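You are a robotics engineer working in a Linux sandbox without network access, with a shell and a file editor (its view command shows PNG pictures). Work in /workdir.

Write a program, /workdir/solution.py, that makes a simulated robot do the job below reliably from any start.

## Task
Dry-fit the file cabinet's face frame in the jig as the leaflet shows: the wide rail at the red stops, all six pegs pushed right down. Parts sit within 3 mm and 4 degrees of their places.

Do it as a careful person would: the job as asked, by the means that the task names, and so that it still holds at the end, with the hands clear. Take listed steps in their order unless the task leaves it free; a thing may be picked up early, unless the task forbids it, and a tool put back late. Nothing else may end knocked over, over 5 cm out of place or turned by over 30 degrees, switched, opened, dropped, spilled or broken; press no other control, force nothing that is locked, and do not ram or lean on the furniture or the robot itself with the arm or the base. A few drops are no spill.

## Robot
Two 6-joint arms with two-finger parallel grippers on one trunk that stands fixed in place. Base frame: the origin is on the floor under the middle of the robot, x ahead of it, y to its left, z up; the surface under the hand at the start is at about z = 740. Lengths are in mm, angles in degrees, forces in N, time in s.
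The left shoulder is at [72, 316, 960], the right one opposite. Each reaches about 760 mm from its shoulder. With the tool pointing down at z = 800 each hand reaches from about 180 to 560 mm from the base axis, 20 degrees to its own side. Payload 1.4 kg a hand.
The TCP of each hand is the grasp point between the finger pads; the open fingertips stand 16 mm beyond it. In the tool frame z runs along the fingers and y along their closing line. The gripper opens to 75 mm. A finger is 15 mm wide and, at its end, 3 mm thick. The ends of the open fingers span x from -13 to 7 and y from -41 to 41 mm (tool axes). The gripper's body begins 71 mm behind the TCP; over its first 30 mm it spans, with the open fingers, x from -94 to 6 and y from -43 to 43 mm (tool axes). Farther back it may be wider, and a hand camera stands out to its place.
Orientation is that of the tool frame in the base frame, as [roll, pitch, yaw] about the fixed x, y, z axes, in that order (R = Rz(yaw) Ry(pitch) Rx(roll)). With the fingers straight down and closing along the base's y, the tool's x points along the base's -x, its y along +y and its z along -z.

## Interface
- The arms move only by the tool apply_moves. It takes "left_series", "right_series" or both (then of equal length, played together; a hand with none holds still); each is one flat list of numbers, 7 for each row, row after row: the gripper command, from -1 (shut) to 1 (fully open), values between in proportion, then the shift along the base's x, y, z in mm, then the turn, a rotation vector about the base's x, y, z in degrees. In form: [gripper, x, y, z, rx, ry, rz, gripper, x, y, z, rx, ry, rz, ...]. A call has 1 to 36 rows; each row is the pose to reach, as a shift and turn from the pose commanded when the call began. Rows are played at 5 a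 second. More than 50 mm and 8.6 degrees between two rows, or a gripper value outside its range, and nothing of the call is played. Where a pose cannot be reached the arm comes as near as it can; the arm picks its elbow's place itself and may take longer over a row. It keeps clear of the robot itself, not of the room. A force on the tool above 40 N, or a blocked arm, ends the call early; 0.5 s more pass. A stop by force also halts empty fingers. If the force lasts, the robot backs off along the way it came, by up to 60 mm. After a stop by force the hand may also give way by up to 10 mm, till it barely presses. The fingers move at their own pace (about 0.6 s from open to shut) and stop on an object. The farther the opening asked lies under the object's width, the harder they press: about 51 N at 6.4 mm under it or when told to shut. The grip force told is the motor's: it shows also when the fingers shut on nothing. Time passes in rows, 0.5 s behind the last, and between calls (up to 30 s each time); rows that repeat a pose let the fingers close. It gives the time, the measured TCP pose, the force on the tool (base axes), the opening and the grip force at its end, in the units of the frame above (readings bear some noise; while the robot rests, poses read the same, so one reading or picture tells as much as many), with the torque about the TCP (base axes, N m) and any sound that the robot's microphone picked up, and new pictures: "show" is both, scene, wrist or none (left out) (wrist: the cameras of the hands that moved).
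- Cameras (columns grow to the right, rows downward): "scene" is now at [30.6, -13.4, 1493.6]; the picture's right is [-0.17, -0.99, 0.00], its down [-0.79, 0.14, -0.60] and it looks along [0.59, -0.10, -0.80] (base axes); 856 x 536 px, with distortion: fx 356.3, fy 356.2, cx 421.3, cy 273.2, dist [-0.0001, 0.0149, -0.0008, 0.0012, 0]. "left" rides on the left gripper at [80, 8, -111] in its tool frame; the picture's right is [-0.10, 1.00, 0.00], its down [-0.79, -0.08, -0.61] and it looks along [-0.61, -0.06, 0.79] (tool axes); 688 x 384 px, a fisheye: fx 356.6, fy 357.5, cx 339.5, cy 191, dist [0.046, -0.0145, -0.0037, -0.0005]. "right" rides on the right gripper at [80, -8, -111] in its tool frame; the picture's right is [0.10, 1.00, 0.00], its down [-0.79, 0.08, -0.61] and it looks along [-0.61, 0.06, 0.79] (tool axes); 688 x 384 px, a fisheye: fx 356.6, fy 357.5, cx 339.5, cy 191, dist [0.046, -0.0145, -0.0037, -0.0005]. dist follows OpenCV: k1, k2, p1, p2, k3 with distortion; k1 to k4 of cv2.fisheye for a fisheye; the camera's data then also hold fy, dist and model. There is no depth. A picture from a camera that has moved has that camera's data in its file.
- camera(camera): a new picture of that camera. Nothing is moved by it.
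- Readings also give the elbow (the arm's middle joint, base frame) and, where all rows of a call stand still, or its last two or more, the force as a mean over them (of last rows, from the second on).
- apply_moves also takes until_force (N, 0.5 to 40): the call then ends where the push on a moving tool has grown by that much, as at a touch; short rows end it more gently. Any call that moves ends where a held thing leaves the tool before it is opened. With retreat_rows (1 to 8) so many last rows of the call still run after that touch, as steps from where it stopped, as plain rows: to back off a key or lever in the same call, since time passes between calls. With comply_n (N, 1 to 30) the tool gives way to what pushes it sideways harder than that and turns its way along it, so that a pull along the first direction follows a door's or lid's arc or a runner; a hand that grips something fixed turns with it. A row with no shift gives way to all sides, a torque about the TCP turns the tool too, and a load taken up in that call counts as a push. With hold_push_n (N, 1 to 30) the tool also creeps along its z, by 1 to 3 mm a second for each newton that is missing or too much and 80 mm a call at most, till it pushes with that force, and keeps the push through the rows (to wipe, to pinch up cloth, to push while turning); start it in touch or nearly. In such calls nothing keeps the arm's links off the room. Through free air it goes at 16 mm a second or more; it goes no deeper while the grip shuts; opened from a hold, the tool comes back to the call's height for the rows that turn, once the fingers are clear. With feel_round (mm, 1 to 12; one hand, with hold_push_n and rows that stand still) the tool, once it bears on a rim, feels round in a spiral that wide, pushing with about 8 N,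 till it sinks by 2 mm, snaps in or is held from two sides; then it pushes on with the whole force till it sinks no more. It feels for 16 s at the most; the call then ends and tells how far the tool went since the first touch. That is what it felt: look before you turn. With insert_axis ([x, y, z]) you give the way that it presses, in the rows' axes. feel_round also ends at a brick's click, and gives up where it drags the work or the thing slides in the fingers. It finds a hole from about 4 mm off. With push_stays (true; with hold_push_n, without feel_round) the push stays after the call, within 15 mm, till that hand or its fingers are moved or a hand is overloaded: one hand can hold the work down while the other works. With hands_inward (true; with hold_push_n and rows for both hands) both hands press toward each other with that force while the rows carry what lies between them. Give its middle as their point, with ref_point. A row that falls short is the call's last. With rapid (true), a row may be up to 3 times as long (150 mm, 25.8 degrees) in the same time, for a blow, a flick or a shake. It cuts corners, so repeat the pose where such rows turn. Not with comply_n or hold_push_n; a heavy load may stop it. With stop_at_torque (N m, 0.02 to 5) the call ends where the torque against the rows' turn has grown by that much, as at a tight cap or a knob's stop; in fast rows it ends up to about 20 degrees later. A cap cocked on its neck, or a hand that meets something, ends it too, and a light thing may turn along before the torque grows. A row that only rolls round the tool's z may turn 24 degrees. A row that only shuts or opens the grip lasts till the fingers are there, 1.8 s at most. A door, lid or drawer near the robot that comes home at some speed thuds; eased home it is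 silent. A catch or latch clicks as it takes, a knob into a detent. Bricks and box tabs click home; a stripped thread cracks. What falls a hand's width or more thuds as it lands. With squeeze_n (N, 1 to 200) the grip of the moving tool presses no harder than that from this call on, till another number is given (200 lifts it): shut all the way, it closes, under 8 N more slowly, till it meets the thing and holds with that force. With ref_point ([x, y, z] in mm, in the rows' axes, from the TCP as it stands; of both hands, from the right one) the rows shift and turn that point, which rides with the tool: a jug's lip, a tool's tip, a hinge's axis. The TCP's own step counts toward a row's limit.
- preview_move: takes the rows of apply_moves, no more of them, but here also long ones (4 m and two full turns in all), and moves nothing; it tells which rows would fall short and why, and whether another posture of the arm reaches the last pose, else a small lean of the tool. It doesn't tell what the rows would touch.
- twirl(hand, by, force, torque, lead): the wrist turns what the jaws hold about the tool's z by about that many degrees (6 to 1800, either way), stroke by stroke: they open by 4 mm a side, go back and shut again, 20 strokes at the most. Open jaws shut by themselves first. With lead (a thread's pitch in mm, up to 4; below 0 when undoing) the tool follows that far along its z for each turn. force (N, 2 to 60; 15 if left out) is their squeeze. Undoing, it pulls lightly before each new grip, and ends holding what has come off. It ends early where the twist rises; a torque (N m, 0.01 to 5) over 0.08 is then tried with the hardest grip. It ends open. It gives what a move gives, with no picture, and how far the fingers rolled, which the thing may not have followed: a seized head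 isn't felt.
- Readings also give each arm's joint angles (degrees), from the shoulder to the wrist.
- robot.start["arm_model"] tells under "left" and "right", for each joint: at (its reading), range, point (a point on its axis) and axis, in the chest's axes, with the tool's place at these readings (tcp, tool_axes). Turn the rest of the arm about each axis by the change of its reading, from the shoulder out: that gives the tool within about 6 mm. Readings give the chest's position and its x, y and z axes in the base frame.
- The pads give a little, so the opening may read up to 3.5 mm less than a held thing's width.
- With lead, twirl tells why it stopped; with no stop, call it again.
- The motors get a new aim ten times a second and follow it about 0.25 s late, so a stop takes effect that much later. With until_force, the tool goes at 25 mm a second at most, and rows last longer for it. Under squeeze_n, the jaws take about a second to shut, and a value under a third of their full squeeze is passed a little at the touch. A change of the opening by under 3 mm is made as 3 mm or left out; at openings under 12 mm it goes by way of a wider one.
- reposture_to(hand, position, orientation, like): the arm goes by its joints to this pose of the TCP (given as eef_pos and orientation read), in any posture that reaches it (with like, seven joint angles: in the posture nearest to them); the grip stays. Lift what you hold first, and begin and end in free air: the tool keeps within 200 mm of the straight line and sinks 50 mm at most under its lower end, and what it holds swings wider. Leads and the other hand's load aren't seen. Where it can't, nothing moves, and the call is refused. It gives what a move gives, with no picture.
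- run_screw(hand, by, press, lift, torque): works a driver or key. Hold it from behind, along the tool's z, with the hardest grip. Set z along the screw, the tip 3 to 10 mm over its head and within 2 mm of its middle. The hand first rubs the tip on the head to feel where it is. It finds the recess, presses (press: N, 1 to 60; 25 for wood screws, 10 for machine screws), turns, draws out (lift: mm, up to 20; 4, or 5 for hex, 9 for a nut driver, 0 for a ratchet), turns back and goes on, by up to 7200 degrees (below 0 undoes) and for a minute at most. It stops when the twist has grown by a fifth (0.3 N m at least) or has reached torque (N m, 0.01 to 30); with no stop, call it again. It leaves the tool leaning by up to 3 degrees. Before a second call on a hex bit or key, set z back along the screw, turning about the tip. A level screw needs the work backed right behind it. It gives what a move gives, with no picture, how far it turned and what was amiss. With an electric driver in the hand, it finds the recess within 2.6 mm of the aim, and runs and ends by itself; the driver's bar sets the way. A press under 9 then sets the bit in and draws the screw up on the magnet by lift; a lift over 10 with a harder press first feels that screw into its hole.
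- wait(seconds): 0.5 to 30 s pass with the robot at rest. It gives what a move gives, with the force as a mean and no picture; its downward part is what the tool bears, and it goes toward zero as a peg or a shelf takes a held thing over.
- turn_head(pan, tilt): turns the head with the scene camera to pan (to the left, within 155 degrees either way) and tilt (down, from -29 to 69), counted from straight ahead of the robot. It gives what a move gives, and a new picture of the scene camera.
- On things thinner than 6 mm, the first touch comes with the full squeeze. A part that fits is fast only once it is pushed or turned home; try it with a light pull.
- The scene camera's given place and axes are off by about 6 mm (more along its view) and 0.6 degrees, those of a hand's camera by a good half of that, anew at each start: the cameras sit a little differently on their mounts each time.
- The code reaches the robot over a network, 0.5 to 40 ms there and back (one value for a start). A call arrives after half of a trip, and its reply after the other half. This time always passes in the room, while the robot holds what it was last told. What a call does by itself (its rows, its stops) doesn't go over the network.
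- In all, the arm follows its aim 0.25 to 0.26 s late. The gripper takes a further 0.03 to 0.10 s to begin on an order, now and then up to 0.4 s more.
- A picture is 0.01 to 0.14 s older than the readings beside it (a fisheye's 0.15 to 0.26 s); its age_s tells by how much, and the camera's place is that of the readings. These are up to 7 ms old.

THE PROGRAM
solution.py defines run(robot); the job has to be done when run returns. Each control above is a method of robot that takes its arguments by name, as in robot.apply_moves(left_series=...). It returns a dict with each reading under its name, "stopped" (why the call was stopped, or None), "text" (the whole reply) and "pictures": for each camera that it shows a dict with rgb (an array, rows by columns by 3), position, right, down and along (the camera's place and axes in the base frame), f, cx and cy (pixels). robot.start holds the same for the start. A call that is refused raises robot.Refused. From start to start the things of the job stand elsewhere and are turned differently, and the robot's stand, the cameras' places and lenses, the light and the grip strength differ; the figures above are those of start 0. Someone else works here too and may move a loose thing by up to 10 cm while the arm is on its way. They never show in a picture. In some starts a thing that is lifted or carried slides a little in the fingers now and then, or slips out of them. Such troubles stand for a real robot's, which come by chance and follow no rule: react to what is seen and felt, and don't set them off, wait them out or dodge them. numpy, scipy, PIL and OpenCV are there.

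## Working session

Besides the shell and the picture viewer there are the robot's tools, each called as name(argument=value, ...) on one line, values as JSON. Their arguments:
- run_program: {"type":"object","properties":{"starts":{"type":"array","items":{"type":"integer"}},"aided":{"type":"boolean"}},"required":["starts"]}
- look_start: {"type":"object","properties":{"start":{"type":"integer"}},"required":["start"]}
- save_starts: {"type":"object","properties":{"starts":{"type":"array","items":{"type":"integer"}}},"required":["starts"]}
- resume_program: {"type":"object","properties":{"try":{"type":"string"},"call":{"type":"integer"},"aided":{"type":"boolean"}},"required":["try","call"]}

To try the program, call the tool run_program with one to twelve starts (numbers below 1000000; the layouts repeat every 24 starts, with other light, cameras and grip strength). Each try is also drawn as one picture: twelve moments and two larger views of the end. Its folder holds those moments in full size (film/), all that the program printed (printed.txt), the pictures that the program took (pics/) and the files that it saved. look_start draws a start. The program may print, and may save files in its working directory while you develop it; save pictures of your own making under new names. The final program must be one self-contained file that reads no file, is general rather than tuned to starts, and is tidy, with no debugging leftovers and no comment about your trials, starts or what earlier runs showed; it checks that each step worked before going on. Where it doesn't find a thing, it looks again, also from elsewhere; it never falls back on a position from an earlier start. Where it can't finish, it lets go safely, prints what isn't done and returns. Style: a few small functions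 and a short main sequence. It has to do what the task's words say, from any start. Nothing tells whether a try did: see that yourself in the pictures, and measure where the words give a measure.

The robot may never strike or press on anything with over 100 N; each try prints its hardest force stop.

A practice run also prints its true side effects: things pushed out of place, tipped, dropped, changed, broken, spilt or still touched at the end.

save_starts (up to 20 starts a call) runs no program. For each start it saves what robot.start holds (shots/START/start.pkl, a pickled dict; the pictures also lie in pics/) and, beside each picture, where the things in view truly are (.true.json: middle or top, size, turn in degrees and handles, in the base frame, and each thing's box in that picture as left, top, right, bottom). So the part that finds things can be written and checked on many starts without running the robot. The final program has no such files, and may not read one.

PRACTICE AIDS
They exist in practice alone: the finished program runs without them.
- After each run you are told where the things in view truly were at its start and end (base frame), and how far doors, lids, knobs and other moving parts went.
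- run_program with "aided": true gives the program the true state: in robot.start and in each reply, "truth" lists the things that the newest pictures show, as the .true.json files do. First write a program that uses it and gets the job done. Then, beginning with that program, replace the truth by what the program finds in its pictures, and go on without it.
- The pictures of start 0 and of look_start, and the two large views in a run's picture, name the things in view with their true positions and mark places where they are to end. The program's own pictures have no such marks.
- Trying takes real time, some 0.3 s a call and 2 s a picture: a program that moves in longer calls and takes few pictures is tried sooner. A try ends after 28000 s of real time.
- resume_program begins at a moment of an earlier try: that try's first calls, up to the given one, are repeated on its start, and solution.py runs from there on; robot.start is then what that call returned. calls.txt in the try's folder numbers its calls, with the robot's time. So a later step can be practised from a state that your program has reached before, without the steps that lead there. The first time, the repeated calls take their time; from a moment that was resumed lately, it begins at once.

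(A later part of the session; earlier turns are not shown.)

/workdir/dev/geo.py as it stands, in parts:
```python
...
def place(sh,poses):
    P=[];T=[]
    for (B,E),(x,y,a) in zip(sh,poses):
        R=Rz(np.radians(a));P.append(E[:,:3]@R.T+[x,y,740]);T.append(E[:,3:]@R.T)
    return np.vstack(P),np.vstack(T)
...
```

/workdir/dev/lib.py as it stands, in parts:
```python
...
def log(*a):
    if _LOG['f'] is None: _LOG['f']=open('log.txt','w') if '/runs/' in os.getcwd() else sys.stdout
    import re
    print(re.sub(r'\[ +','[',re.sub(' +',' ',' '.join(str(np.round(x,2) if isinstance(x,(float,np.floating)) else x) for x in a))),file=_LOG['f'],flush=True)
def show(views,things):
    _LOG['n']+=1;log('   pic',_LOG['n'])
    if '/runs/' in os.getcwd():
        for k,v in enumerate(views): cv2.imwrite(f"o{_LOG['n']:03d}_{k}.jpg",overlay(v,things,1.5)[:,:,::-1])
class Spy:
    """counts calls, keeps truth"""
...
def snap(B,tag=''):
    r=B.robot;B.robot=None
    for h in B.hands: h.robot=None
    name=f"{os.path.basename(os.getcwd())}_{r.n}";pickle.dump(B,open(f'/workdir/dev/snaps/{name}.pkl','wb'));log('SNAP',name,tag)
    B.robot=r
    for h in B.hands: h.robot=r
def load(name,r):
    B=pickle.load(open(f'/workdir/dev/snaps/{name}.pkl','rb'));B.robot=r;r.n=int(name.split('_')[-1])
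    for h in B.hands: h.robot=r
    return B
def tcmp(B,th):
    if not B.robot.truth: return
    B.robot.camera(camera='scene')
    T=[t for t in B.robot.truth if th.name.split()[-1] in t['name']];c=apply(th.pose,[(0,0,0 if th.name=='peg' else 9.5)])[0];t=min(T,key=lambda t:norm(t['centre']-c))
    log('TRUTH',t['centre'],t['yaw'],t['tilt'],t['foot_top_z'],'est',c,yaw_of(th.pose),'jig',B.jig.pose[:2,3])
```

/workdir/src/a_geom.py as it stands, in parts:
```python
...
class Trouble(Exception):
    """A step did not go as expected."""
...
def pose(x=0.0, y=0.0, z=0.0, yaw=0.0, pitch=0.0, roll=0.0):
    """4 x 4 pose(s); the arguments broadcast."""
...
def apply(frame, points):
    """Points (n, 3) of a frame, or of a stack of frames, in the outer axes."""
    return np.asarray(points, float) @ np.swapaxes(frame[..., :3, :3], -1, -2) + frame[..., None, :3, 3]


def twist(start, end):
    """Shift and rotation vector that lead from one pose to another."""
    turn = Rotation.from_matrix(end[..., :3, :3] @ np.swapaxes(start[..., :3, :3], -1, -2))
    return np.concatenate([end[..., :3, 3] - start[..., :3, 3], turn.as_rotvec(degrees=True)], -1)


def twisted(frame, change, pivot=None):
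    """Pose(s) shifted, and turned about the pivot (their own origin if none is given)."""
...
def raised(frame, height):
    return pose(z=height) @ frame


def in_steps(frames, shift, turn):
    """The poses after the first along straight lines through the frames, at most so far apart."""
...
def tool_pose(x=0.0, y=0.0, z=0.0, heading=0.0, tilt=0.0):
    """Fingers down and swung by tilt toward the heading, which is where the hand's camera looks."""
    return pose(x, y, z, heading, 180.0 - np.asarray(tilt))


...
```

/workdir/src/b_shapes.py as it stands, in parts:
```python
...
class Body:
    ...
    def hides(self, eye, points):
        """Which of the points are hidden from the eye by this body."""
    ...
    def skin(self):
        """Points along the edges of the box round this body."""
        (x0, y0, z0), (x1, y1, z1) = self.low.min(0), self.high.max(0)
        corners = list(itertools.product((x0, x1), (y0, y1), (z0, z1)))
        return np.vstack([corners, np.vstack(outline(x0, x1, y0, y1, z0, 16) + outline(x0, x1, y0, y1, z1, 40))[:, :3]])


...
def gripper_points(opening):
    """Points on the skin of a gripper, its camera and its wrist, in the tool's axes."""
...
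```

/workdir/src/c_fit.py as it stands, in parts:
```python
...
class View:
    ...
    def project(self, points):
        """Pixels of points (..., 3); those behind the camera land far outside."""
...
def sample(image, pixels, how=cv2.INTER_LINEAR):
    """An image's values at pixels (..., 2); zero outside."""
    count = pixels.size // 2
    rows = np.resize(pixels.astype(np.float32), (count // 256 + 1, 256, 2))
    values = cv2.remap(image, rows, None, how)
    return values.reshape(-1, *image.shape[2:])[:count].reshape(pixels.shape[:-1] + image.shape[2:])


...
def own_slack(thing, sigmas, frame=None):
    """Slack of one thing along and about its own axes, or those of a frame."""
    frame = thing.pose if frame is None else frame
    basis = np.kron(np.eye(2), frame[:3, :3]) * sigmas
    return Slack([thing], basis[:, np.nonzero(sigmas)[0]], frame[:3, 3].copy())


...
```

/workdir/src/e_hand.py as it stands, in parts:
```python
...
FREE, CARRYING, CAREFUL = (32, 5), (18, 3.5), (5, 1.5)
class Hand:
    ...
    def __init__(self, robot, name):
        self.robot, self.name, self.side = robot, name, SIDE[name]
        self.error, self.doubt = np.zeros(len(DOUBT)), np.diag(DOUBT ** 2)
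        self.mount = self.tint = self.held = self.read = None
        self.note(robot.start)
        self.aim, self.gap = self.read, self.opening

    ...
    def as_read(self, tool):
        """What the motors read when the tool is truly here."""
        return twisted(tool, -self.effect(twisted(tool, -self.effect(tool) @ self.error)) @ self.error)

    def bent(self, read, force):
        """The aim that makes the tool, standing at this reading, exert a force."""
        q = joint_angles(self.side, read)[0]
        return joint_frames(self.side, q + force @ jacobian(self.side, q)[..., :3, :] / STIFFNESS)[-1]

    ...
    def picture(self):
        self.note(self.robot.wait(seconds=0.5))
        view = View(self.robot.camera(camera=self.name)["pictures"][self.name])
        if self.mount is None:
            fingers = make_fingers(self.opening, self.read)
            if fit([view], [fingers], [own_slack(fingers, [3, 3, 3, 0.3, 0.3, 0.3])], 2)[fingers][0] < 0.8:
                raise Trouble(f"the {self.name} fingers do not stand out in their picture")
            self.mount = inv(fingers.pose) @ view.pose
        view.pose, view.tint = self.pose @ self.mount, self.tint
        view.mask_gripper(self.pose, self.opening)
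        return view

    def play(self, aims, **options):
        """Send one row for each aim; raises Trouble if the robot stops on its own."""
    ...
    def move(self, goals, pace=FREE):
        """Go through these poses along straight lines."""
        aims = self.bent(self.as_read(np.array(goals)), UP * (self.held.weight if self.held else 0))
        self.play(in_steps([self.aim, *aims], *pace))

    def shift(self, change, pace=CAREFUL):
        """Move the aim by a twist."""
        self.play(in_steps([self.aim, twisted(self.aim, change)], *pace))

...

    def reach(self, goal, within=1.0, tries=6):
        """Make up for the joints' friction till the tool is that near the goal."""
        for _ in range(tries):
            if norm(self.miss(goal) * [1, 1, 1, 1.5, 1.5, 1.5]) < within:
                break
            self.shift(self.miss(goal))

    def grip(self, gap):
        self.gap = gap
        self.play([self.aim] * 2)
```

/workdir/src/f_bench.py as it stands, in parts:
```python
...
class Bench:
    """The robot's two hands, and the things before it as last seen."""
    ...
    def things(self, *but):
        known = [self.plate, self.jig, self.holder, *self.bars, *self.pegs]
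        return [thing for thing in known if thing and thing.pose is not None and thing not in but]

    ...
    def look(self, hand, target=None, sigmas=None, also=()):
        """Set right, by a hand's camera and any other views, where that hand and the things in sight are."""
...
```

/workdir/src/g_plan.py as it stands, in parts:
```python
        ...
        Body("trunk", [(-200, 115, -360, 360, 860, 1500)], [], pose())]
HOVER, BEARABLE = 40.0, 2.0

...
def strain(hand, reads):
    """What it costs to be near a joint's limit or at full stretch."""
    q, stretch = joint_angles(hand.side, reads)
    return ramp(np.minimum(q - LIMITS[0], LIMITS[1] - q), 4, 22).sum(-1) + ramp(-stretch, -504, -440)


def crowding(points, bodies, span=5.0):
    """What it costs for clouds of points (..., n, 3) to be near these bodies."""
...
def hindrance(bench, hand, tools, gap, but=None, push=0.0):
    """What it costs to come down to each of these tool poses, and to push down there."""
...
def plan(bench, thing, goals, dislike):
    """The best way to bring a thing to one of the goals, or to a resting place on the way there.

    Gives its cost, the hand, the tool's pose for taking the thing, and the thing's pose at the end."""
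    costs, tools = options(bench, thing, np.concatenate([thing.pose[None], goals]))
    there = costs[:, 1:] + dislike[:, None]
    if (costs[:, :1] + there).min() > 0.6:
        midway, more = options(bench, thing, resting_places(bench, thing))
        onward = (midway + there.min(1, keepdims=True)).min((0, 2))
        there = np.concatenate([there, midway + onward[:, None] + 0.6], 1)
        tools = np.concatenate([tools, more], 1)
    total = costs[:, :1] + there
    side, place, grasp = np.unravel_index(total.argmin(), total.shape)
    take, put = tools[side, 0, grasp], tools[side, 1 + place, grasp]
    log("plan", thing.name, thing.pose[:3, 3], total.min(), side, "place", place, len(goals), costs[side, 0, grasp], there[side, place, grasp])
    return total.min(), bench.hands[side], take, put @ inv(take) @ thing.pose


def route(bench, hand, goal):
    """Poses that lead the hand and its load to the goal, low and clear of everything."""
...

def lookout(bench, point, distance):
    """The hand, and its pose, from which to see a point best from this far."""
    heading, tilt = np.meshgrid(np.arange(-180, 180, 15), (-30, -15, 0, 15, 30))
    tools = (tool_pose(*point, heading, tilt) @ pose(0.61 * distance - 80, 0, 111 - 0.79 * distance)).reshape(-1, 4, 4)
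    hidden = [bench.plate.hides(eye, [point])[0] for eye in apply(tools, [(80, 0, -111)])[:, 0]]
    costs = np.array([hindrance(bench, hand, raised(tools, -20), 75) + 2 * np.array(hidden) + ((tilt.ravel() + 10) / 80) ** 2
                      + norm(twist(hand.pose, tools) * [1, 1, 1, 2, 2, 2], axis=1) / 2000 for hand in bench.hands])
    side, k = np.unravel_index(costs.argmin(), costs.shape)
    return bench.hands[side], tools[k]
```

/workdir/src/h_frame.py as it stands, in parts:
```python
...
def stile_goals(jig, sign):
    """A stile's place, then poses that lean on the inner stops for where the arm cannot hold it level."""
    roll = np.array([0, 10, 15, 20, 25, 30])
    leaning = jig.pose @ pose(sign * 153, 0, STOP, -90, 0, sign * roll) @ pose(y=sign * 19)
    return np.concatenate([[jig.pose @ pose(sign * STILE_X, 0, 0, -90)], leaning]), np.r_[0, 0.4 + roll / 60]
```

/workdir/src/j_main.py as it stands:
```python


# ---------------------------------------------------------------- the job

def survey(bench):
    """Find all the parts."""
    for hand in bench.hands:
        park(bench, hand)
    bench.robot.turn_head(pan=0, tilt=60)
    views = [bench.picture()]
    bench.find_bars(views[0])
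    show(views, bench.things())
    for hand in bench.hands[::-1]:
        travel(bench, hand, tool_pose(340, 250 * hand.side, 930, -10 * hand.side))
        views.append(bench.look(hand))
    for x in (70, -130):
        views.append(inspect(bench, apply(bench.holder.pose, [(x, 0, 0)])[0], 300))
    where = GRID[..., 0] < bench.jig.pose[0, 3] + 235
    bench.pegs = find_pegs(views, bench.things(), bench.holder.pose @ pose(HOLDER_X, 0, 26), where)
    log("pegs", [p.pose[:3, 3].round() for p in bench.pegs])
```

```bash
cd /workdir; python3 - <<'E'
p='src/g_plan.py';s=open(p).read()
a=s.index("def lookout(")
s=s[:a]+'''def easiest(bench, tools, gap, push=0.0, dislike=lambda hand: 0):
    """The hand, and the one of these tool poses, that cost least and are soonest reached."""
    costs = np.array([hindrance(bench, hand, tools, gap, push=push) + dislike(hand)
                      + norm(twist(hand.pose, tools) * [1, 1, 1, 2, 2, 2], axis=1) / 2000 for hand in bench.hands])
    side, k = np.unravel_index(costs.argmin(), costs.shape)
    log("easiest", side, costs.min())
    return bench.hands[side], tools[k]


def lookout(bench, points, distance):
    """The hand, and its pose, whose camera best sees these points from this far."""
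    heading, tilt = (a.ravel() for a in np.meshgrid(np.arange(-180, 180, 15), (-30, -15, 0, 15, 30)))
    tools = tool_pose(*points.mean(0), heading, tilt) @ pose(0.61 * distance - 80, 0, 111 - 0.79 * distance)

    def unseen(hand):
        eyes = tools @ hand.mount
        framed = sample(hand.sight.clear, hand.sight.project(apply(hand.sight.pose @ inv(eyes), points))) > 0.99
        return 3 * np.mean(~framed | [bench.plate.hides(eye[:3, 3], points) for eye in eyes], 1) + ((tilt + 10) / 80) ** 2

    hand, tool = easiest(bench, raised(tools, -20), 75, 0, unseen)
    return hand, raised(tool, 20)
'''
open(p,'w').write(s)
p='src/e_hand.py';s=open(p).read()
s=s.replace("self.mount = self.tint =","self.mount = self.sight = self.tint =")
s=s.replace("            self.mount = inv(fingers.pose) @ view.pose\n","            self.mount, self.sight = inv(fingers.pose) @ view.pose, view\n")
a=s.index("    def reach(");b=s.index("    def grip(")
s=s[:a]+'''    def descend(self, goal, step=5.0):
        """Come down to the goal in short steps, each making up for what friction left of the last."""
        for _ in range(14):
            miss = self.miss(goal)
            if miss[2] > -1 and norm(miss[:2]) < 1.5:
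                break
            self.shift(np.r_[miss[:2], np.clip(miss[2], -step, 0), miss[3:]])

    def land(self, goal):
        """Go on down toward the goal, and past it, till something bears a few newtons."""
        free = self.read[2, 3] - self.aim[2, 3]
        while self.read[2, 3] - self.aim[2, 3] < free + 9 and self.miss(goal)[2] < 6:
            miss = self.miss(goal)
            self.shift(np.r_[miss[:2], -4, miss[3:]])
            log("   land", self.miss(goal))

    def rub(self, base, push, pull=(0, 0, 0), swing=0.0):
        """From a reading, push down and pull sideways, while a further sideways force swings round once."""
        angles = np.radians(np.arange(0, 360, 30 if swing else 360))
        forces = swing * np.c_[np.cos(angles), np.sin(angles), 0 * angles] + pull - push * UP
        base = raised(base, self.read[2, 3] - base[2, 3])
        self.play(in_steps([self.aim, *self.bent(base, forces)], 12, 3))

'''+s[b:]
open(p,'w').write(s)
E
cat > src/i_skills.py <<'E'


# ---------------------------------------------------------------- skills

def park(bench, hand):
    """Take a hand out of the way, and out of the scene camera's view."""
    goal = tool_pose(130, 540 * hand.side, 1000, 70 * hand.side)
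    if norm(hand.miss(goal)) > 40:
        hand.move(route(bench, hand, goal))


def travel(bench, hand, goal):
    park(bench, next(other for other in bench.hands if other is not hand))
    hand.move(route(bench, hand, goal), CARRYING if hand.held else FREE)


def inspect(bench, points, distance):
    """A view of these points from near by."""
    hand, tool = lookout(bench, points, distance)
    hand.gap = 75
    travel(bench, hand, tool)
    return bench.look(hand)


def pick(bench, hand, thing, tool):
    """Take a thing with the tool at this pose, and lift it."""
    grasp, hand.gap = inv(thing.pose) @ tool, thing.width + 16
    travel(bench, hand, raised(tool, HOVER))
    bench.look(hand, thing, [2, 2, 0.5, 0, 0, 0.4])
    tool = thing.pose @ grasp
    hand.descend(tool, 13)
    hand.grip(0)
    log("gripped", hand.miss(tool), hand.opening)
    if not -4 < hand.opening - thing.width < 1.5:
        raise Trouble(f"the fingers did not close on the {thing.name}")
    off = twist(np.eye(4), inv(tool) @ hand.pose) * [1, 0, 1, 0, 1, 0]
    hand.held, hand.hold = thing, inv(grasp @ twisted(np.eye(4), off))
    height = min((HOVER, 15), key=lambda z: crowding(apply(raised(thing.pose, z + 15), thing.skin()), [bench.plate]))
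    hand.move([raised(tool, height)], CAREFUL)


def set_down(bench, hand, goal):
    """Carry the held thing to its goal, see how it sits in the fingers, and lower it."""
    thing = hand.held
    travel(bench, hand, raised(goal @ inv(hand.hold), HOVER + 10))
    hand.move([raised(goal @ inv(hand.hold), HOVER)], CAREFUL)
    snap(bench, "over")
    bench.look(hand, thing, [3, 0.7, 2, 0.7, 3, 0.5], [] if thing.name == "peg" else [bench.picture()])
    tool = goal @ inv(hand.hold)
    hand.land(tool)
    tcmp(bench, thing)
    base = hand.read
    for swing in np.arange(1, 5.1, 0.5):
        if height_over(thing, goal) < 3:
            break
        hand.rub(base, 4, swing=swing)
        log("wiggle", swing, hand.miss(tool), height_over(thing, goal))


def height_over(thing, goal):
    """How far the highest point of a thing is above where it would be at the goal."""
    return (apply(thing.pose, thing.skin()) - apply(goal, thing.skin()))[:, 2].max()


def let_go(hand):
    """Ease off, open the fingers and lift them clear."""
    hand.play(in_steps([hand.aim, hand.read], *CAREFUL))
    width, hand.held = hand.opening, None
    hand.grip(width + 18)
    hand.move([raised(hand.pose, HOVER + 10)], CAREFUL)


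def bring(bench, thing, goals, dislike):
    """Take a thing to the easiest of the goals, by way of a resting place if need be."""
    for _ in range(3):
        _, hand, tool, end = plan(bench, thing, goals, dislike)
        pick(bench, hand, thing, tool)
        set_down(bench, hand, end)
        let_go(hand)
        if norm(goals[:, :3, 3] - end[:3, 3], axis=1).min() < 1:
            return hand, end
        thing.pose = end
    raise Trouble(f"no way was found to bring the {thing.name}")


def touch(bench, spot, push):
    """Bring shut fingertips down on a spot, and give the hand that does it."""
    heading, tilt = (a.ravel() for a in np.meshgrid(np.arange(-180, 180, 15), np.arange(-30, 56, 5)))
    tools = tool_pose(*spot, heading, tilt) @ pose(-6 * np.sign(tilt), 0, -16)
    hand, tool = easiest(bench, raised(tools, 10), 0, push, lambda hand: (tilt / 80) ** 2)
    tool, hand.gap = raised(tool, -10), 0
    travel(bench, hand, raised(tool, HOVER))
    bench.look(hand)
    hand.descend(raised(tool, 8), 13)
    hand.land(tool)
    return hand


def examine(bench, bar, goal):
    """See from near by how a bar lies about its place."""
    bar.pose = goal
    hand, tool = lookout(bench, apply(goal, bar.skin()), 320)
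    hand.gap = 75
    travel(bench, hand, tool)
    bar.pose = None
    views, best = [bench.look(hand), bench.picture()], (0, None)
    for roll in (0, -12, 12):
        bar.pose = goal @ pose(y=-roll / 2, z=abs(roll) / 3, roll=-roll)
        share = fit(views, [bar], [own_slack(bar, [2, 4, 4, 3, 1, 0.6])], 2, bench.things(bar))[bar][0]
        log("hyp", roll, share, twist(goal, bar.pose))
        best = max(best, (share, bar.pose), key=lambda pair: pair[0])
    bar.pose = best[1]
    show(views, bench.things())
E
python3 - <<'E'
p='/workdir/src/j_main.py';s=open(p).read()
s=s.replace("apply(bench.holder.pose, [(x, 0, 0)])[0], 300)","apply(bench.holder.pose @ pose(x), itertools.product((-80, 80), (-60, 100), (0,))), 300)".replace("itertools.product((-80, 80), (-60, 100), (0,))","[(u, v, 0) for u in (-80, 0, 80) for v in (-60, 20, 100)]"))
s+='''

def seat_bar(bench, bar, goal, goals, dislike):
    for _ in range(3):
        _, end = bring(bench, bar, goals, dislike)
        goal = goal if bar.name == "stile" else end
        for _ in range(3):
            snap(bench, "down")
            examine(bench, bar, goal)
            tcmp(bench, bar)
            if height_over(bar, goal) < 3.5:
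                return
            off = twist(bar.pose, goal)[:3] * [1, 1, 0]
            hand = touch(bench, apply(bar.pose, [(0, 0, THICK)])[0], 5)
            base = hand.read
            for pull in np.arange(1, 7, 0.7):
                hand.rub(base, 4, pull * off / norm(off))
                log("rub", pull, twist(base, hand.read))
                if twist(base, hand.read)[:3] @ off / norm(off) > norm(off) + 3:
                    break
            hand.play(in_steps([hand.aim, hand.read, raised(hand.read, 50)], *CAREFUL))


def seat_peg(bench, holes):
    loose = [peg for peg in bench.pegs if peg.pose[2, 3] < 769 or peg.pose[1, 3] > bench.jig.pose[1, 3] + 300]
    peg = min(loose, key=lambda peg: peg.pose[1, 3])
    goals = np.array([rail.pose @ pose(x, 0, PEG_LENGTH / 2) for rail, x in holes])
    hand, end = bring(bench, peg, goals, np.zeros(len(goals)))
    holes.pop(norm(goals[:, :3, 3] - end[:3, 3], axis=1).argmin())
    snap(bench, "peg down")
    bench.look(hand, peg, [1, 1, 6, 1, 1, 0])
    tcmp(bench, peg)


def run(robot):
    robot = Spy(robot)
    bench = Bench(robot)
    survey(bench)
    for stile, sign in zip(sorted(bench.bars[:2], key=lambda bar: -bar.pose[1, 3]), (-1, 1)):
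        goals, dislike = stile_goals(bench.jig, sign)
        seat_bar(bench, stile, goals[0], goals, dislike)
    for rail, y in zip(bench.bars[2:], RAIL_Y):
        goal = bench.jig.pose @ pose(y=y)
        seat_bar(bench, rail, goal, goal[None], np.zeros(1))
    holes = [(rail, x) for rail in bench.bars[2:] for x in (STILE_X, -STILE_X)]
    while holes:
        seat_peg(bench, holes)
    for hand in bench.hands:
        park(bench, hand)
'''
open(p,'w').write(s)
E
cat > solution.py <<'E'
import sys; sys.path.insert(0,'/workdir/dev')
from lib import *
E
```

```text
(no output)
```

run_program(starts=[1], aided=true)

```text
start 1: the program crashed; ended at 322 s after 202 calls; force stops 0; side effects: none; picture: runs/014_start1/film.png
truly, at the start (base frame, mm): maple stile middle [454.0, 391.0, 750.0], turned -2.0 degrees; maple stile middle [568.0, -255.0, 750.0], turned -2.0 degrees; wide maple rail middle [387.0, 477.0, 749.0], turned -87.0 degrees; narrow maple rail middle [501.0, -372.0, 749.0], turned -89.0 degrees; narrow maple rail middle [418.0, -469.0, 749.0], turned -99.0 degrees; walnut peg middle [202.0, 565.0, 760.0], turned 45.0 degrees; walnut peg middle [337.0, 555.0, 766.0], turned -90.0 degrees; walnut peg middle [379.0, 555.0, 766.0], turned -90.0 degrees; walnut peg middle [421.0, 555.0, 766.0], turned -90.0 degrees; walnut peg middle [463.0, 555.0, 766.0], turned -90.0 degrees; walnut peg middle [505.0, 555.0, 766.0], turned -90.0 degrees
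truly, at the end (base frame, mm): maple stile middle [251.0, 70.0, 762.0], turned -90.0 degrees; maple stile middle [609.0, 70.0, 766.0], turned -90.0 degrees; wide maple rail middle [387.0, 477.0, 749.0], turned -87.0 degrees; narrow maple rail middle [501.0, -372.0, 749.0], turned -89.0 degrees; narrow maple rail middle [418.0, -469.0, 749.0], turned -99.0 degrees; walnut peg middle [202.0, 565.0, 760.0], turned 45.0 degrees; walnut peg middle [337.0, 555.0, 766.0], turned -90.0 degrees; walnut peg middle [379.0, 555.0, 766.0], turned -90.0 degrees; walnut peg middle [421.0, 555.0, 766.0], turned -90.0 degrees; walnut peg middle [463.0, 555.0, 766.0], turned -90.0 degrees; walnut peg middle [505.0, 555.0, 766.0], turned -90.0 degrees; face frame leaflet middle [799.0, 19.0, 873.0], turned -95.0 degrees; plywood partition middle [375.0, -790.0, 794.0], turned -90.0 degrees; thin back panel middle [455.0, -730.0, 791.0], turned 0.0 degrees; right grooved side middle [375.0, -850.0, 794.0], turned -90.0 degrees
Traceback (most recent call last):
  File "/workdir/src/j_main.py", line 61, in run
    seat_bar(bench, stile, goals[0], goals, dislike)
    ~~~~~~~~^^^^^^^^^^^^^^^^^^^^^^^^^^^^^^^^^^^^^^^^
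  File "/workdir/src/j_main.py", line 25, in seat_bar
    _, end = bring(bench, bar, goals, dislike)
             ~~~~~^^^^^^^^^^^^^^^^^^^^^^^^^^^^
  File "/workdir/src/i_skills.py", line 77, in bring
    pick(bench, hand, thing, tool)
    ~~~~^^^^^^^^^^^^^^^^^^^^^^^^^^
  File "/workdir/src/i_skills.py", line 31, in pick
    hand.descend(tool, 13)
    ~~~~~~~~~~~~^^^^^^^^^^
  File "/workdir/src/e_hand.py", line 109, in descend
    self.shift(np.r_[miss[:2], np.clip(miss[2], -step, 0), miss[3:]])
    ~~~~~~~~~~^^^^^^^^^^^^^^^^^^^^^^^^^^^^^^^^^^^^^^^^^^^^^^^^^^^^^^^
  File "/workdir/src/e_hand.py", line 98, in shift
    self.play(in_steps([self.aim, twisted(self.aim, change)], *pace))
    ~~~~~~~~~^^^^^^^^^^^^^^^^^^^^^^^^^^^^^^^^^^^^^^^^^^^^^^^^^^^^^^^^
  File "/workdir/src/e_hand.py", line 89, in play
    raise Trouble(f"the {self.name} arm stopped: {stop}")
lib.Trouble: the left arm stopped: a pose is out of reach
```

```bash
cd /workdir; /tmp/lg runs/014_start1/log.txt | grep -v -E "^look|land|^easiest" | tail -120; cat runs/014_start1/printed.txt
```

```text
pegs [array([378., 556., 766.]), array([505., 557., 766.]), array([421., 556., 766.]), array([463., 557., 766.]), array([337., 557., 766.]), array([20
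plan stile [454.27 393.25 740. ] 0.06 0 place 0 7 0.03 0.03
gripped [-0.22 -0.09 -0.87 0.02 0.23 0.21] 37.7
SNAP 014_start1_34 over
TRUTH [251.0, 70.0, 762.0] -90.0 0 [752.0, 771.0] est [250.8 72.49 763.36] -89.91 jig [431.85 72.33]
SNAP 014_start1_53 down
hyp 0 0.86 [0.13 0.27 -0.95 0.14 0.37 0.03]
hyp -12 0.86 [0.36 0.38 -0.9 0.19 -0.1 0.02]
hyp 12 0.88 [-0.07 0.14 -0.98 0.09 0.84 0.03]
TRUTH [251.0, 70.0, 762.0] -90.0 0 [752.0, 771.0] est [250.92 72.51 761.02] -89.99 jig [431.85 72.33]
plan stile [567.44 -251.76 740. ] 1.6 1 place 100 7 0.05 1.55
gripped [0.09 -0.09 0.39 0.12 0.16 0.01] 37.7
SNAP 014_start1_71 over
TRUTH [443.0, -57.0, 762.0] -55.0 0 [752.0, 771.0] est [442.84 -55.64 761.09] -55.13 jig [431.85 72.33]
plan stile [442.22 -56.17 752.5 ] 0.89 0 place 4 7 0.05 0.84
gripped [0.64 -1.04 0.87 -0.06 -0.07 -0.11] 37.7
SNAP 014_start1_105 over
TRUTH [602.0, 70.0, 775.0] -90.0 20 [760.0, 791.0] est [602.32 72.27 775.6 ] -89.81 jig [431.85 72.33]
SNAP 014_start1_126 down
hyp 0 0.89 [-5.62 0.13 2.71 0.15 13.08 0.23]
hyp -12 0.54 [-4.74 -0.29 -1.7 -0.51 -13.75 0. ]
hyp 12 0.9 [-6.11 0.24 3.06 0.16 13.32 0.23]
TRUTH [609.0, 70.0, 766.0] -90.0 14 [752.0, 779.0] est [608.93 72.49 764.8 ] -89.8 jig [431.85 72.33]
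rub 1.0 [1.1 2.6 -0.8 0.25 -0.14 0.48]
rub 1.7 [3.2 1. -0.8 0.14 -0.76 0.5 ]
rub 2.4 [4.1 2.3 -1.7 0.44 -0.93 0.76]
rub 3.1 [6.7 5.8 -1.7 0.43 -1.38 1.18]
rub 3.8 [7.1 4.9 -1.6 0.67 -1.52 1.16]
rub 4.5 [9.4 8.4 -1.6 0.76 -1.79 1.68]
rub 5.2 [11.2 9.7 -1. 0.93 -2.58 1.87]
SNAP 014_start1_150 down
hyp 0 0.89 [-5.37 0.09 2.59 0.13 13.02 0.2 ]
hyp -12 0.58 [-4.07 -0.61 -0.86 0.28 -17.62 0.22]
hyp 12 0.95 [-6.72 0.15 3.73 -0.03 13.36 0.01]
TRUTH [609.0, 70.0, 766.0] -90.0 14 [752.0, 779.0] est [608.33 72.43 765.47] -90.01 jig [431.85 72.33]
rub 1.0 [2.5 2.2 -0.6 0.02 -0.59 0.36]
rub 1.7 [3.9 4.4 -0.6 0.24 -0.82 0.72]
rub 2.4 [5.8 4.3 -1. 0.41 -1.14 0.78]
rub 3.1 [6.6 5.3 -1.3 0.56 -1.34 0.98]
rub 3.8 [9.3 6.2 -1.5 0.47 -2.1 1.14]
rub 4.5 [11. 7.1 -1.9 0.56 -2.26 1.28]
SNAP 014_start1_173 down
hyp 0 0.89 [-5.35 0.11 2.62 0.13 13.1 0.16]
hyp -12 0.52 [-3.65 -1.1 -1.87 -0.43 -13.19 0.24]
hyp 12 0.92 [-6.78 0.16 3.83 -0.04 13.45 -0.05]
TRUTH [609.0, 70.0, 766.0] -90.0 14 [752.0, 779.0] est [608.28 72.44 765.57] -90.06 jig [431.85 72.33]
rub 1.0 [1.3 2.2 -0.7 0.4 -0.22 0.39]
rub 1.7 [2.8 1.1 -0.5 0.48 -0.84 0.42]
rub 2.4 [5.6 4.6 -1.4 0.34 -1.1 0.72]
rub 3.1 [6.8 5.2 -1.5 0.5 -1.43 0.78]
rub 3.8 [8.5 7.2 -1.4 0.6 -1.71 0.98]
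rub 4.5 [10.5 8.4 -2.9 0.73 -2.24 1.42]
plan stile [605.95 72.22 756.33] 15.33 0 place 4 7 14.43 0.9
Traceback (most recent call last):
  File "/workdir/src/j_main.py", line 61, in run
    seat_bar(bench, stile, goals[0], goals, dislike)
    ~~~~~~~~^^^^^^^^^^^^^^^^^^^^^^^^^^^^^^^^^^^^^^^^
  File "/workdir/src/j_main.py", line 25, in seat_bar
    _, end = bring(bench, bar, goals, dislike)
             ~~~~~^^^^^^^^^^^^^^^^^^^^^^^^^^^^
  File "/workdir/src/i_skills.py", line 77, in bring
    pick(bench, hand, thing, tool)
    ~~~~^^^^^^^^^^^^^^^^^^^^^^^^^^
  File "/workdir/src/i_skills.py", line 31, in pick
    hand.descend(tool, 13)
    ~~~~~~~~~~~~^^^^^^^^^^
  File "/workdir/src/e_hand.py", line 109, in descend
    self.shift(np.r_[miss[:2], np.clip(miss[2], -step, 0), miss[3:]])
    ~~~~~~~~~~^^^^^^^^^^^^^^^^^^^^^^^^^^^^^^^^^^^^^^^^^^^^^^^^^^^^^^^
  File "/workdir/src/e_hand.py", line 98, in shift
    self.play(in_steps([self.aim, twisted(self.aim, change)], *pace))
    ~~~~~~~~~^^^^^^^^^^^^^^^^^^^^^^^^^^^^^^^^^^^^^^^^^^^^^^^^^^^^^^^^
  File "/workdir/src/e_hand.py", line 89, in play
    raise Trouble(f"the {self.name} arm stopped: {stop}")
lib.Trouble: the left arm stopped: a pose is out of reach
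```

```bash
cd /workdir; python3 - <<'E'
p='src/e_hand.py';s=open(p).read()
a=s.index("    def descend(");b=s.index("    def land(")
s=s[:a]+'''    def creep(self, goal, step, way=-UP, count=14):
        """Advance along a way to the goal in short steps, each making up for what friction left of the last."""
        for _ in range(count):
            miss = self.miss(goal)
            ahead = miss[:3] @ way
            if ahead < 1 and norm(miss[:3] - ahead * way) < 1.5:
                break
            self.shift(miss + np.r_[way * (np.clip(ahead, 0, step) - ahead), 0, 0, 0])

'''+s[b:]
open(p,'w').write(s)
p='src/i_skills.py';s=open(p).read()
s=s.replace("hand.descend(","hand.creep(")
s=s.replace('''def examine(''','''def nudge(bench, stile, goal):
    """With shut fingertips, push a stile off the stop that it lies on."""
    lie = inv(goal) @ stile.pose
    aside = apply(lie, [(150, 0, 0), (-150, 0, 0)])[:, 1] + 0.6 * stile.width * lie[2, 1]
    if np.abs(aside).max() > 2.5:
        outward = np.array([0, np.sign(aside.sum()), 0])
        spot = outward * 19 + [-100 * np.diff(np.abs(aside))[0] / np.abs(aside).sum(), 0, 0]
    else:
        outward = np.array([np.sign(lie[2, 0]), 0, 0])
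        spot = outward * 245
    way, end = -goal[:3, :3] @ outward, apply(goal, [spot])[0]
    gap = (end - apply(stile.pose, [spot])[0]) @ way + 8
    heading, tilt, height = (a.ravel() for a in np.meshgrid(np.arange(-180, 180, 15), np.arange(-30, 56, 10), (5, 8, 12)))
    tools = tool_pose(*end[:2], end[2] + height, heading, tilt) @ pose(-6 * np.sign(tilt), 0, -16)
    skin = apply(tools, gripper_points(0)) - end
    front, bearing = (np.where((skin[..., 2] > low) & (skin[..., 2] < high), skin @ way, -99).max(1) for low, high in ((0, 28), (10, 17)))
    tools = twisted(tools, np.outer(2 - bearing, [*way, 0, 0, 0]))
    starts = twisted(tools, np.outer(bearing - front - gap - 2, [*way, 0, 0, 0]))
    hand, k = easiest(bench, starts, 0, lambda hand: (front - bearing) / 6 + strain(hand, hand.bent(hand.as_read(tools), 3 * way)))
    log("nudge", aside, way, gap, heading[k], tilt[k], height[k], front[k] - bearing[k])
    hand.gap = 0
    travel(bench, hand, raised(starts[k], HOVER))
    bench.look(hand)
    hand.creep(starts[k], 13)
    hand.creep(tools[k], 4, way, round(gap / 4) + 6)
    log("nudged", hand.miss(tools[k]))
    hand.move([starts[k], raised(starts[k], HOVER)], CAREFUL)


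def examine(''')
s=s.replace('''    hand, tool = easiest(bench, raised(tools, 10), 0, push, lambda hand: (tilt / 80) ** 2)
    tool, hand.gap = raised(tool, -10), 0
''','''    hand, k = easiest(bench, raised(tools, 10), 0, lambda hand: (tilt / 80) ** 2, push)
    tool, hand.gap = tools[k], 0
''')
s=s.replace("_, hand, tool, end = plan","hand, tool, end = plan")
open(p,'w').write(s)
p='src/g_plan.py';s=open(p).read()
s=s.replace("def easiest(bench, tools, gap, push=0.0, dislike=lambda hand: 0):","def easiest(bench, tools, gap, dislike, push=0.0):").replace("return bench.hands[side], tools[k]","return bench.hands[side], k")
s=s.replace("The hand, and the one of these tool poses,","The hand, and the number of one of these tool poses,")
s=s.replace('''    hand, tool = easiest(bench, raised(tools, -20), 75, 0, unseen)
    return hand, raised(tool, 20)''','''    hand, k = easiest(bench, raised(tools, -20), 75, unseen)
    return hand, tools[k]''')
s=s.replace("    return total.min(), bench.hands[side], take,",'''    if total.min() > BEARABLE:
        raise Trouble(f"no hand can move the {thing.name} from where it is")
    return bench.hands[side], take,''').replace("Gives its cost, the hand","Gives the hand").replace("HOVER, BEARABLE = 40.0, 2.0","HOVER, BEARABLE = 40.0, 6.0")
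open(p,'w').write(s)
p='src/j_main.py';s=open(p).read()
a=s.index("            off = twist(bar.pose");b=s.index("def seat_peg")
s=s[:a]+'''            if bar.name != "stile":
                break
            nudge(bench, bar, goal)


'''+s[b:]
open(p,'w').write(s)
E
cat > solution.py <<'E'
import sys; sys.path.insert(0,'/workdir/dev')
from lib import *
def run(robot):
    robot=Spy(robot);bench=load('014_start1_126',robot)
    bar=min(bench.bars[:2],key=lambda b:-b.pose[0,3]);goal=stile_goals(bench.jig,1)[0][0]
    for _ in range(3):
        examine(bench,bar,goal);tcmp(bench,bar)
        if height_over(bar,goal)<3.5: break
        nudge(bench,bar,goal)
    for rail, y in zip(bench.bars[2:], RAIL_Y):
        goal = bench.jig.pose @ pose(y=y)
        seat_bar(bench, rail, goal, goal[None], np.zeros(1))
    holes = [(rail, x) for rail in bench.bars[2:] for x in (STILE_X, -STILE_X)]
    while holes:
        seat_peg(bench, holes)
    for hand in bench.hands:
        park(bench, hand)
E
sed -n '124,127p' runs/014_start1/calls.txt
```

```text
124 212.7 s apply_moves
125 213.9 s apply_moves
126 216.6 s apply_moves
127 221.2 s apply_moves
```

resume_program(try="014_start1", call=126, aided=true)

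```text
start 1: the program crashed; ended at 706 s after 332 calls; force stops 0; side effects: none; picture: runs/015_start1/film.png
truly, at the start (base frame, mm): maple stile middle [454.0, 391.0, 750.0], turned -2.0 degrees; maple stile middle [568.0, -255.0, 750.0], turned -2.0 degrees; wide maple rail middle [387.0, 477.0, 749.0], turned -87.0 degrees; narrow maple rail middle [501.0, -372.0, 749.0], turned -89.0 degrees; narrow maple rail middle [418.0, -469.0, 749.0], turned -99.0 degrees; walnut peg middle [202.0, 565.0, 760.0], turned 45.0 degrees; walnut peg middle [337.0, 555.0, 766.0], turned -90.0 degrees; walnut peg middle [379.0, 555.0, 766.0], turned -90.0 degrees; walnut peg middle [421.0, 555.0, 766.0], turned -90.0 degrees; walnut peg middle [463.0, 555.0, 766.0], turned -90.0 degrees; walnut peg middle [505.0, 555.0, 766.0], turned -90.0 degrees
truly, at the end (base frame, mm): maple stile middle [251.0, 70.0, 762.0], turned -90.0 degrees; maple stile middle [613.0, 70.0, 762.0], turned -90.0 degrees; wide maple rail middle [432.0, 278.0, 761.0], turned -90.0 degrees; narrow maple rail middle [432.0, -31.0, 761.0], turned -90.0 degrees; narrow maple rail middle [433.0, -144.0, 761.0], turned -90.0 degrees; walnut peg middle [202.0, 565.0, 760.0], turned 45.0 degrees; walnut peg middle [251.0, -31.0, 772.0], turned -160.0 degrees; walnut peg middle [251.0, 278.0, 772.0], turned -10.0 degrees; walnut peg middle [252.0, -144.0, 772.0], turned -175.0 degrees; walnut peg middle [463.0, 555.0, 766.0], turned -90.0 degrees; walnut peg middle [505.0, 555.0, 766.0], turned -90.0 degrees; plywood partition middle [375.0, -790.0, 794.0], turned -90.0 degrees; thin back panel middle [455.0, -730.0, 791.0], turned 0.0 degrees; right grooved side middle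 [375.0, -850.0, 794.0], turned -90.0 degrees
Traceback (most recent call last):
  File "solution.py", line 15, in run
    seat_peg(bench, holes)
    ~~~~~~~~^^^^^^^^^^^^^^
  File "/workdir/src/j_main.py", line 42, in seat_peg
    hand, end = bring(bench, peg, goals, np.zeros(len(goals)))
                ~~~~~^^^^^^^^^^^^^^^^^^^^^^^^^^^^^^^^^^^^^^^^^
  File "/workdir/src/i_skills.py", line 76, in bring
    hand, tool, end = plan(bench, thing, goals, dislike)
                      ~~~~^^^^^^^^^^^^^^^^^^^^^^^^^^^^^^
  File "/workdir/src/g_plan.py", line 97, in plan
    raise Trouble(f"no hand can move the {thing.name} from where it is")
lib.Trouble: no hand can move the peg from where it is
```

```bash
cd /workdir; d=$(ls -d runs/015*); /tmp/lg $d/log.txt | grep -v -E "^look|land|^easiest" | tail -120; cat $d/printed.txt
```

```text
hyp 0 0.89 [-5.42 0.11 2.54 0.16 13.06 0.22]
hyp -12 0.52 [-5.34 -0.53 -1.42 -0.62 -13.2 -0.19]
hyp 12 0.94 [-6.87 0.17 3.79 -0.03 13.39 -0.01]
TRUTH [609.0, 70.0, 766.0] -90.0 14 [752.0, 779.0] est [608.18 72.45 765.54] -90.02 jig [431.85 72.33]
nudge [-12.16 -12.13] [1. -0. 0.] 14.35 -45 50 5 0.0
nudged [0.33 0.14 -0.38 0.09 -0.14 0.01]
hyp 0 0.9 [-0.54 0.29 -0.29 -0.09 -0.57 -0.13]
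hyp -12 0.91 [-0.2 0.18 -0.47 -0.12 -0.88 -0.15]
hyp 12 0.9 [-0.82 0.42 -0.08 -0.05 -0.25 -0.08]
TRUTH [613.0, 70.0, 762.0] -90.0 0 [752.0, 771.0] est [612.51 72.48 761.52] -90.17 jig [431.85 72.33]
plan wide rail [387.11 478.8 740. ] 0.06 0 place 0 1 0.03 0.03
gripped [-0.41 -0.7 1.17 -0.13 0.06 -0.04] 49.9
SNAP 015_start1_161 over
TRUTH [436.0, 278.0, 767.0] -90.0 2 [752.0, 782.0] est [435.69 280.65 766.52] 0.1 jig [431.85 72.33]
wiggle 1.0 [-3.96 -0.12 -4.73 0.01 0.78 -0.11] 7.46
wiggle 1.5 [-4.16 0.38 -4.53 0.01 0.78 -0.01] 7.26
wiggle 2.0 [-4.26 0.98 -4.52 0. 0.78 0.09] 7.25
wiggle 2.5 [-4.16 1.29 -4.61 0. 0.78 0.09] 7.34
wiggle 3.0 [-4.46 0.79 -4.82 0.1 0.88 0.12] 7.94
wiggle 3.5 [-4.95 1.19 -4.62 0.1 0.98 0.12] 8.09
wiggle 4.0 [-5.14 1.89 -4.62 0.1 1.18 0.02] 8.78
wiggle 4.5 [-7.63 1.69 -5.16 0.28 1.68 0.08] 11.16
wiggle 5.0 [-4.44 1.81 -4.8 0.29 1.08 -0.03] 8.7
SNAP 015_start1_190 down
hyp 0 0.83 [3.44 -0.48 5.22 -0.17 -1.48 0.04]
hyp -12 0.64 [2.36 1.29 7.68 3.74 -0.78 -0.36]
hyp 12 0.84 [3.44 -0.99 5.02 -1.8 -1.48 0.04]
TRUTH [436.0, 278.0, 767.0] -90.0 2 [752.0, 782.0] est [435.11 279.64 767.02] 0.04 jig [431.85 72.33]
plan wide rail [435.36 279.34 757.52] 0.03 0 place 0 1 0.0 0.03
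gripped [-1.22 0.15 -0.17 -0.14 0.35 -0.12] 49.9
SNAP 015_start1_206 over
TRUTH [432.0, 277.0, 767.0] -90.0 2 [752.0, 782.0] est [432.95 279.96 766.35] -0.2 jig [431.85 72.33]
wiggle 1.0 [-0.9 1.46 -4.55 0.43 0.17 0.29] 5.33
wiggle 1.5 [-0.99 1.76 -4.46 0.52 0.27 0.32] 5.63
wiggle 2.0 [-1.09 1.97 -4.45 0.62 0.27 0.35] 5.67
wiggle 2.5 [-1.38 2.08 -4.76 0.52 0.47 0.42] 6.62
wiggle 3.0 [-1.29 2.68 -4.95 0.9 0.37 0.63] 6.65
wiggle 3.5 [-1.19 2.68 -4.25 0.81 0.37 0.5 ] 5.9
wiggle 4.0 [-1.68 4.08 -4.45 0.8 0.47 0.7 ] 6.44
wiggle 4.5 [-2.28 4.59 -4.75 0.99 0.57 0.96] 7.19
wiggle 5.0 [-2.18 4.89 -4.45 0.99 0.67 1.06] 7.24
SNAP 015_start1_234 down
hyp 0 0.83 [1.05 -4.62 5. -0.05 -1.43 -1.14]
hyp -12 0.79 [0.58 -3.88 5.56 1.78 -1.37 -1.15]
hyp 12 0.78 [1.15 -5.5 4.64 -2.65 -1.39 -1.08]
TRUTH [433.0, 274.0, 767.0] -91.0 2 [752.0, 781.0] est [432.72 275.72 766.99] -1.16 jig [431.85 72.33]
plan wide rail [432.96 275.71 757.5 ] 0.03 0 place 0 1 0.0 0.03
gripped [-0.42 -0.2 0.71 0.19 0.08 0.01] 49.9
SNAP 015_start1_251 over
TRUTH [433.0, 279.0, 766.0] -90.0 1 [752.0, 781.0] est [432.76 280.43 765.66] 0.03 jig [431.85 72.33]
wiggle 1.0 [0.2 -0.31 1.02 0.03 0. -0.12] -0.99
SNAP 015_start1_271 down
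hyp 0 0.89 [-0.26 0.28 -0.67 -0.57 -0.05 0.05]
hyp -12 0.7 [-1. 1.28 0.6 4.03 0.18 -0.18]
hyp 12 0.76 [-0.11 -1.58 -0.88 -5.2 0.04 0.08]
TRUTH [431.0, 279.0, 761.0] -90.0 0 [752.0, 771.0] est [431.65 280.71 761.33] 0.04 jig [431.85 72.33]
plan narrow rail [500.75 -368.56 740. ] 0.06 1 place 0 1 0.03 0.03
gripped [0. -0.41 1.19 -0.01 -0.17 0.04] 37.9
SNAP 015_start1_288 over
TRUTH [432.0, -31.0, 762.0] -90.0 0 [752.0, 771.0] est [431.84 -28.56 760.4 ] -0.07 jig [431.85 72.33]
SNAP 015_start1_309 down
hyp 0 0.88 [-0.11 0.14 -0.8 0.01 0.09 -0.05]
hyp -12 0.87 [-0.5 1.26 0.28 2.1 0.25 -0.24]
hyp 12 0.63 [-0.17 -4.46 0.09 -10.48 0.02 -0.26]
TRUTH [432.0, -31.0, 761.0] -90.0 0 [752.0, 771.0] est [431.73 -28.34 761.2 ] -0.07 jig [431.85 72.33]
plan narrow rail [417.71 -466.08 740. ] 0.06 1 place 0 1 0.03 0.03
gripped [-0.13 -0.4 0.02 -0.26 -0.01 -0.31] 37.9
SNAP 015_start1_325 over
TRUTH [432.0, -143.0, 766.0] -90.0 1 [752.0, 781.0] est [432.06 -140.81 768.17] 0.02 jig [431.85 72.33]
wiggle 1.0 [-0.14 0.84 -1.71 0.21 -0.15 0.19] 2.3
SNAP 015_start1_345 down
hyp 0 0.89 [-0.27 -0.05 -0.88 -0.19 -0.04 -0.03]
hyp -12 0.83 [-0.96 1.58 0.8 1.72 0.29 -0.27]
hyp 12 0.66 [-0.03 -3.29 -1.27 -6.52 -0.23 -0.09]
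TRUTH [431.0, -144.0, 761.0] -90.0 0 [752.0, 771.0] est [431.51 -141.78 761.12] -0.05 jig [431.85 72.33]
plan peg [378.52 556.61 766.03] 0.22 0 place 1 6 0.0 0.22
gripped [-0.25 0.16 0.69 -0.14 -0.06 0.12] 10.6
SNAP 015_start1_363 over
TRUTH [251.0, 279.0, 772.0] -10.0 2 [752.0, 792.0] est [250.72 280.94 770.62] 79.87 jig [431.85 72.33]
SNAP 015_start1_382 peg down
TRUTH [251.0, 278.0, 772.0] -10.0 0 [752.0, 792.0] est [250.98 281.5 769.09] 79.97 jig [431.85 72.33]
plan peg [336.53 556.43 766. ] 0.22 0 place 2 5 0.0 0.22
gripped [0.54 -0.47 0.01 0.12 -0.07 -0.11] 10.6
SNAP 015_start1_397 over
TRUTH [251.0, -31.0, 772.0] -160.0 1 [752.0, 792.0] est [251.02 -29.13 769.36] -70.06 jig [431.85 72.33]
SNAP 015_start1_417 peg down
TRUTH [250.0, -30.0, 772.0] -160.0 0 [752.0, 792.0] est [250.86 -28.87 770.12] -69.96 jig [431.85 72.33]
plan peg [420.72 556.67 766.01] 0.4 0 place 3 4 0.0 0.4
gripped [0.64 -0.15 -0.3 0.09 0.06 -0.09] 10.6
SNAP 015_start1_433 over
TRUTH [248.0, -146.0, 791.0] -176.0 2 [771.0, 811.0] est [250.76 -141.85 787.22] -90.02 jig [431.85 72.33]
wiggle 1.0 [-1.22 -0.04 -15.79 0.49 0.26 -0.11] 15.85
wiggle 1.5 [-1.42 0.18 -15.79 0.42 0.19 -0.3 ] 15.83
wiggle 2.0 [-2.11 0.1 -16.01 0.49 0.26 -0.2 ] 16.06
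wiggle 2.5 [-4.29 1.4 -15.44 0.75 0.74 -0.62] 15.56
wiggle 3.0 [-6.35 -1.21 -7.41 -0.08 1.08 -0.71] 7.51
wiggle 3.5 [-6.03 -1.51 2.07 -0.15 1.16 -0.7 ] -1.95
SNAP 015_start1_455 peg down
TRUTH [252.0, -144.0, 772.0] -175.0 0 [752.0, 792.0] est [253.76 -139.87 765.77] -89.52 jig [431.85 72.33]
plan peg [253.76 -139.87 765.77] 7.92 1 place 8 3 5.92 2.0
Traceback (most recent call last):
  File "solution.py", line 15, in run
    seat_peg(bench, holes)
    ~~~~~~~~^^^^^^^^^^^^^^
  File "/workdir/src/j_main.py", line 42, in seat_peg
    hand, end = bring(bench, peg, goals, np.zeros(len(goals)))
                ~~~~~^^^^^^^^^^^^^^^^^^^^^^^^^^^^^^^^^^^^^^^^^
  File "/workdir/src/i_skills.py", line 76, in bring
    hand, tool, end = plan(bench, thing, goals, dislike)
                      ~~~~^^^^^^^^^^^^^^^^^^^^^^^^^^^^^^
  File "/workdir/src/g_plan.py", line 97, in plan
    raise Trouble(f"no hand can move the {thing.name} from where it is")
lib.Trouble: no hand can move the peg from where it is
```

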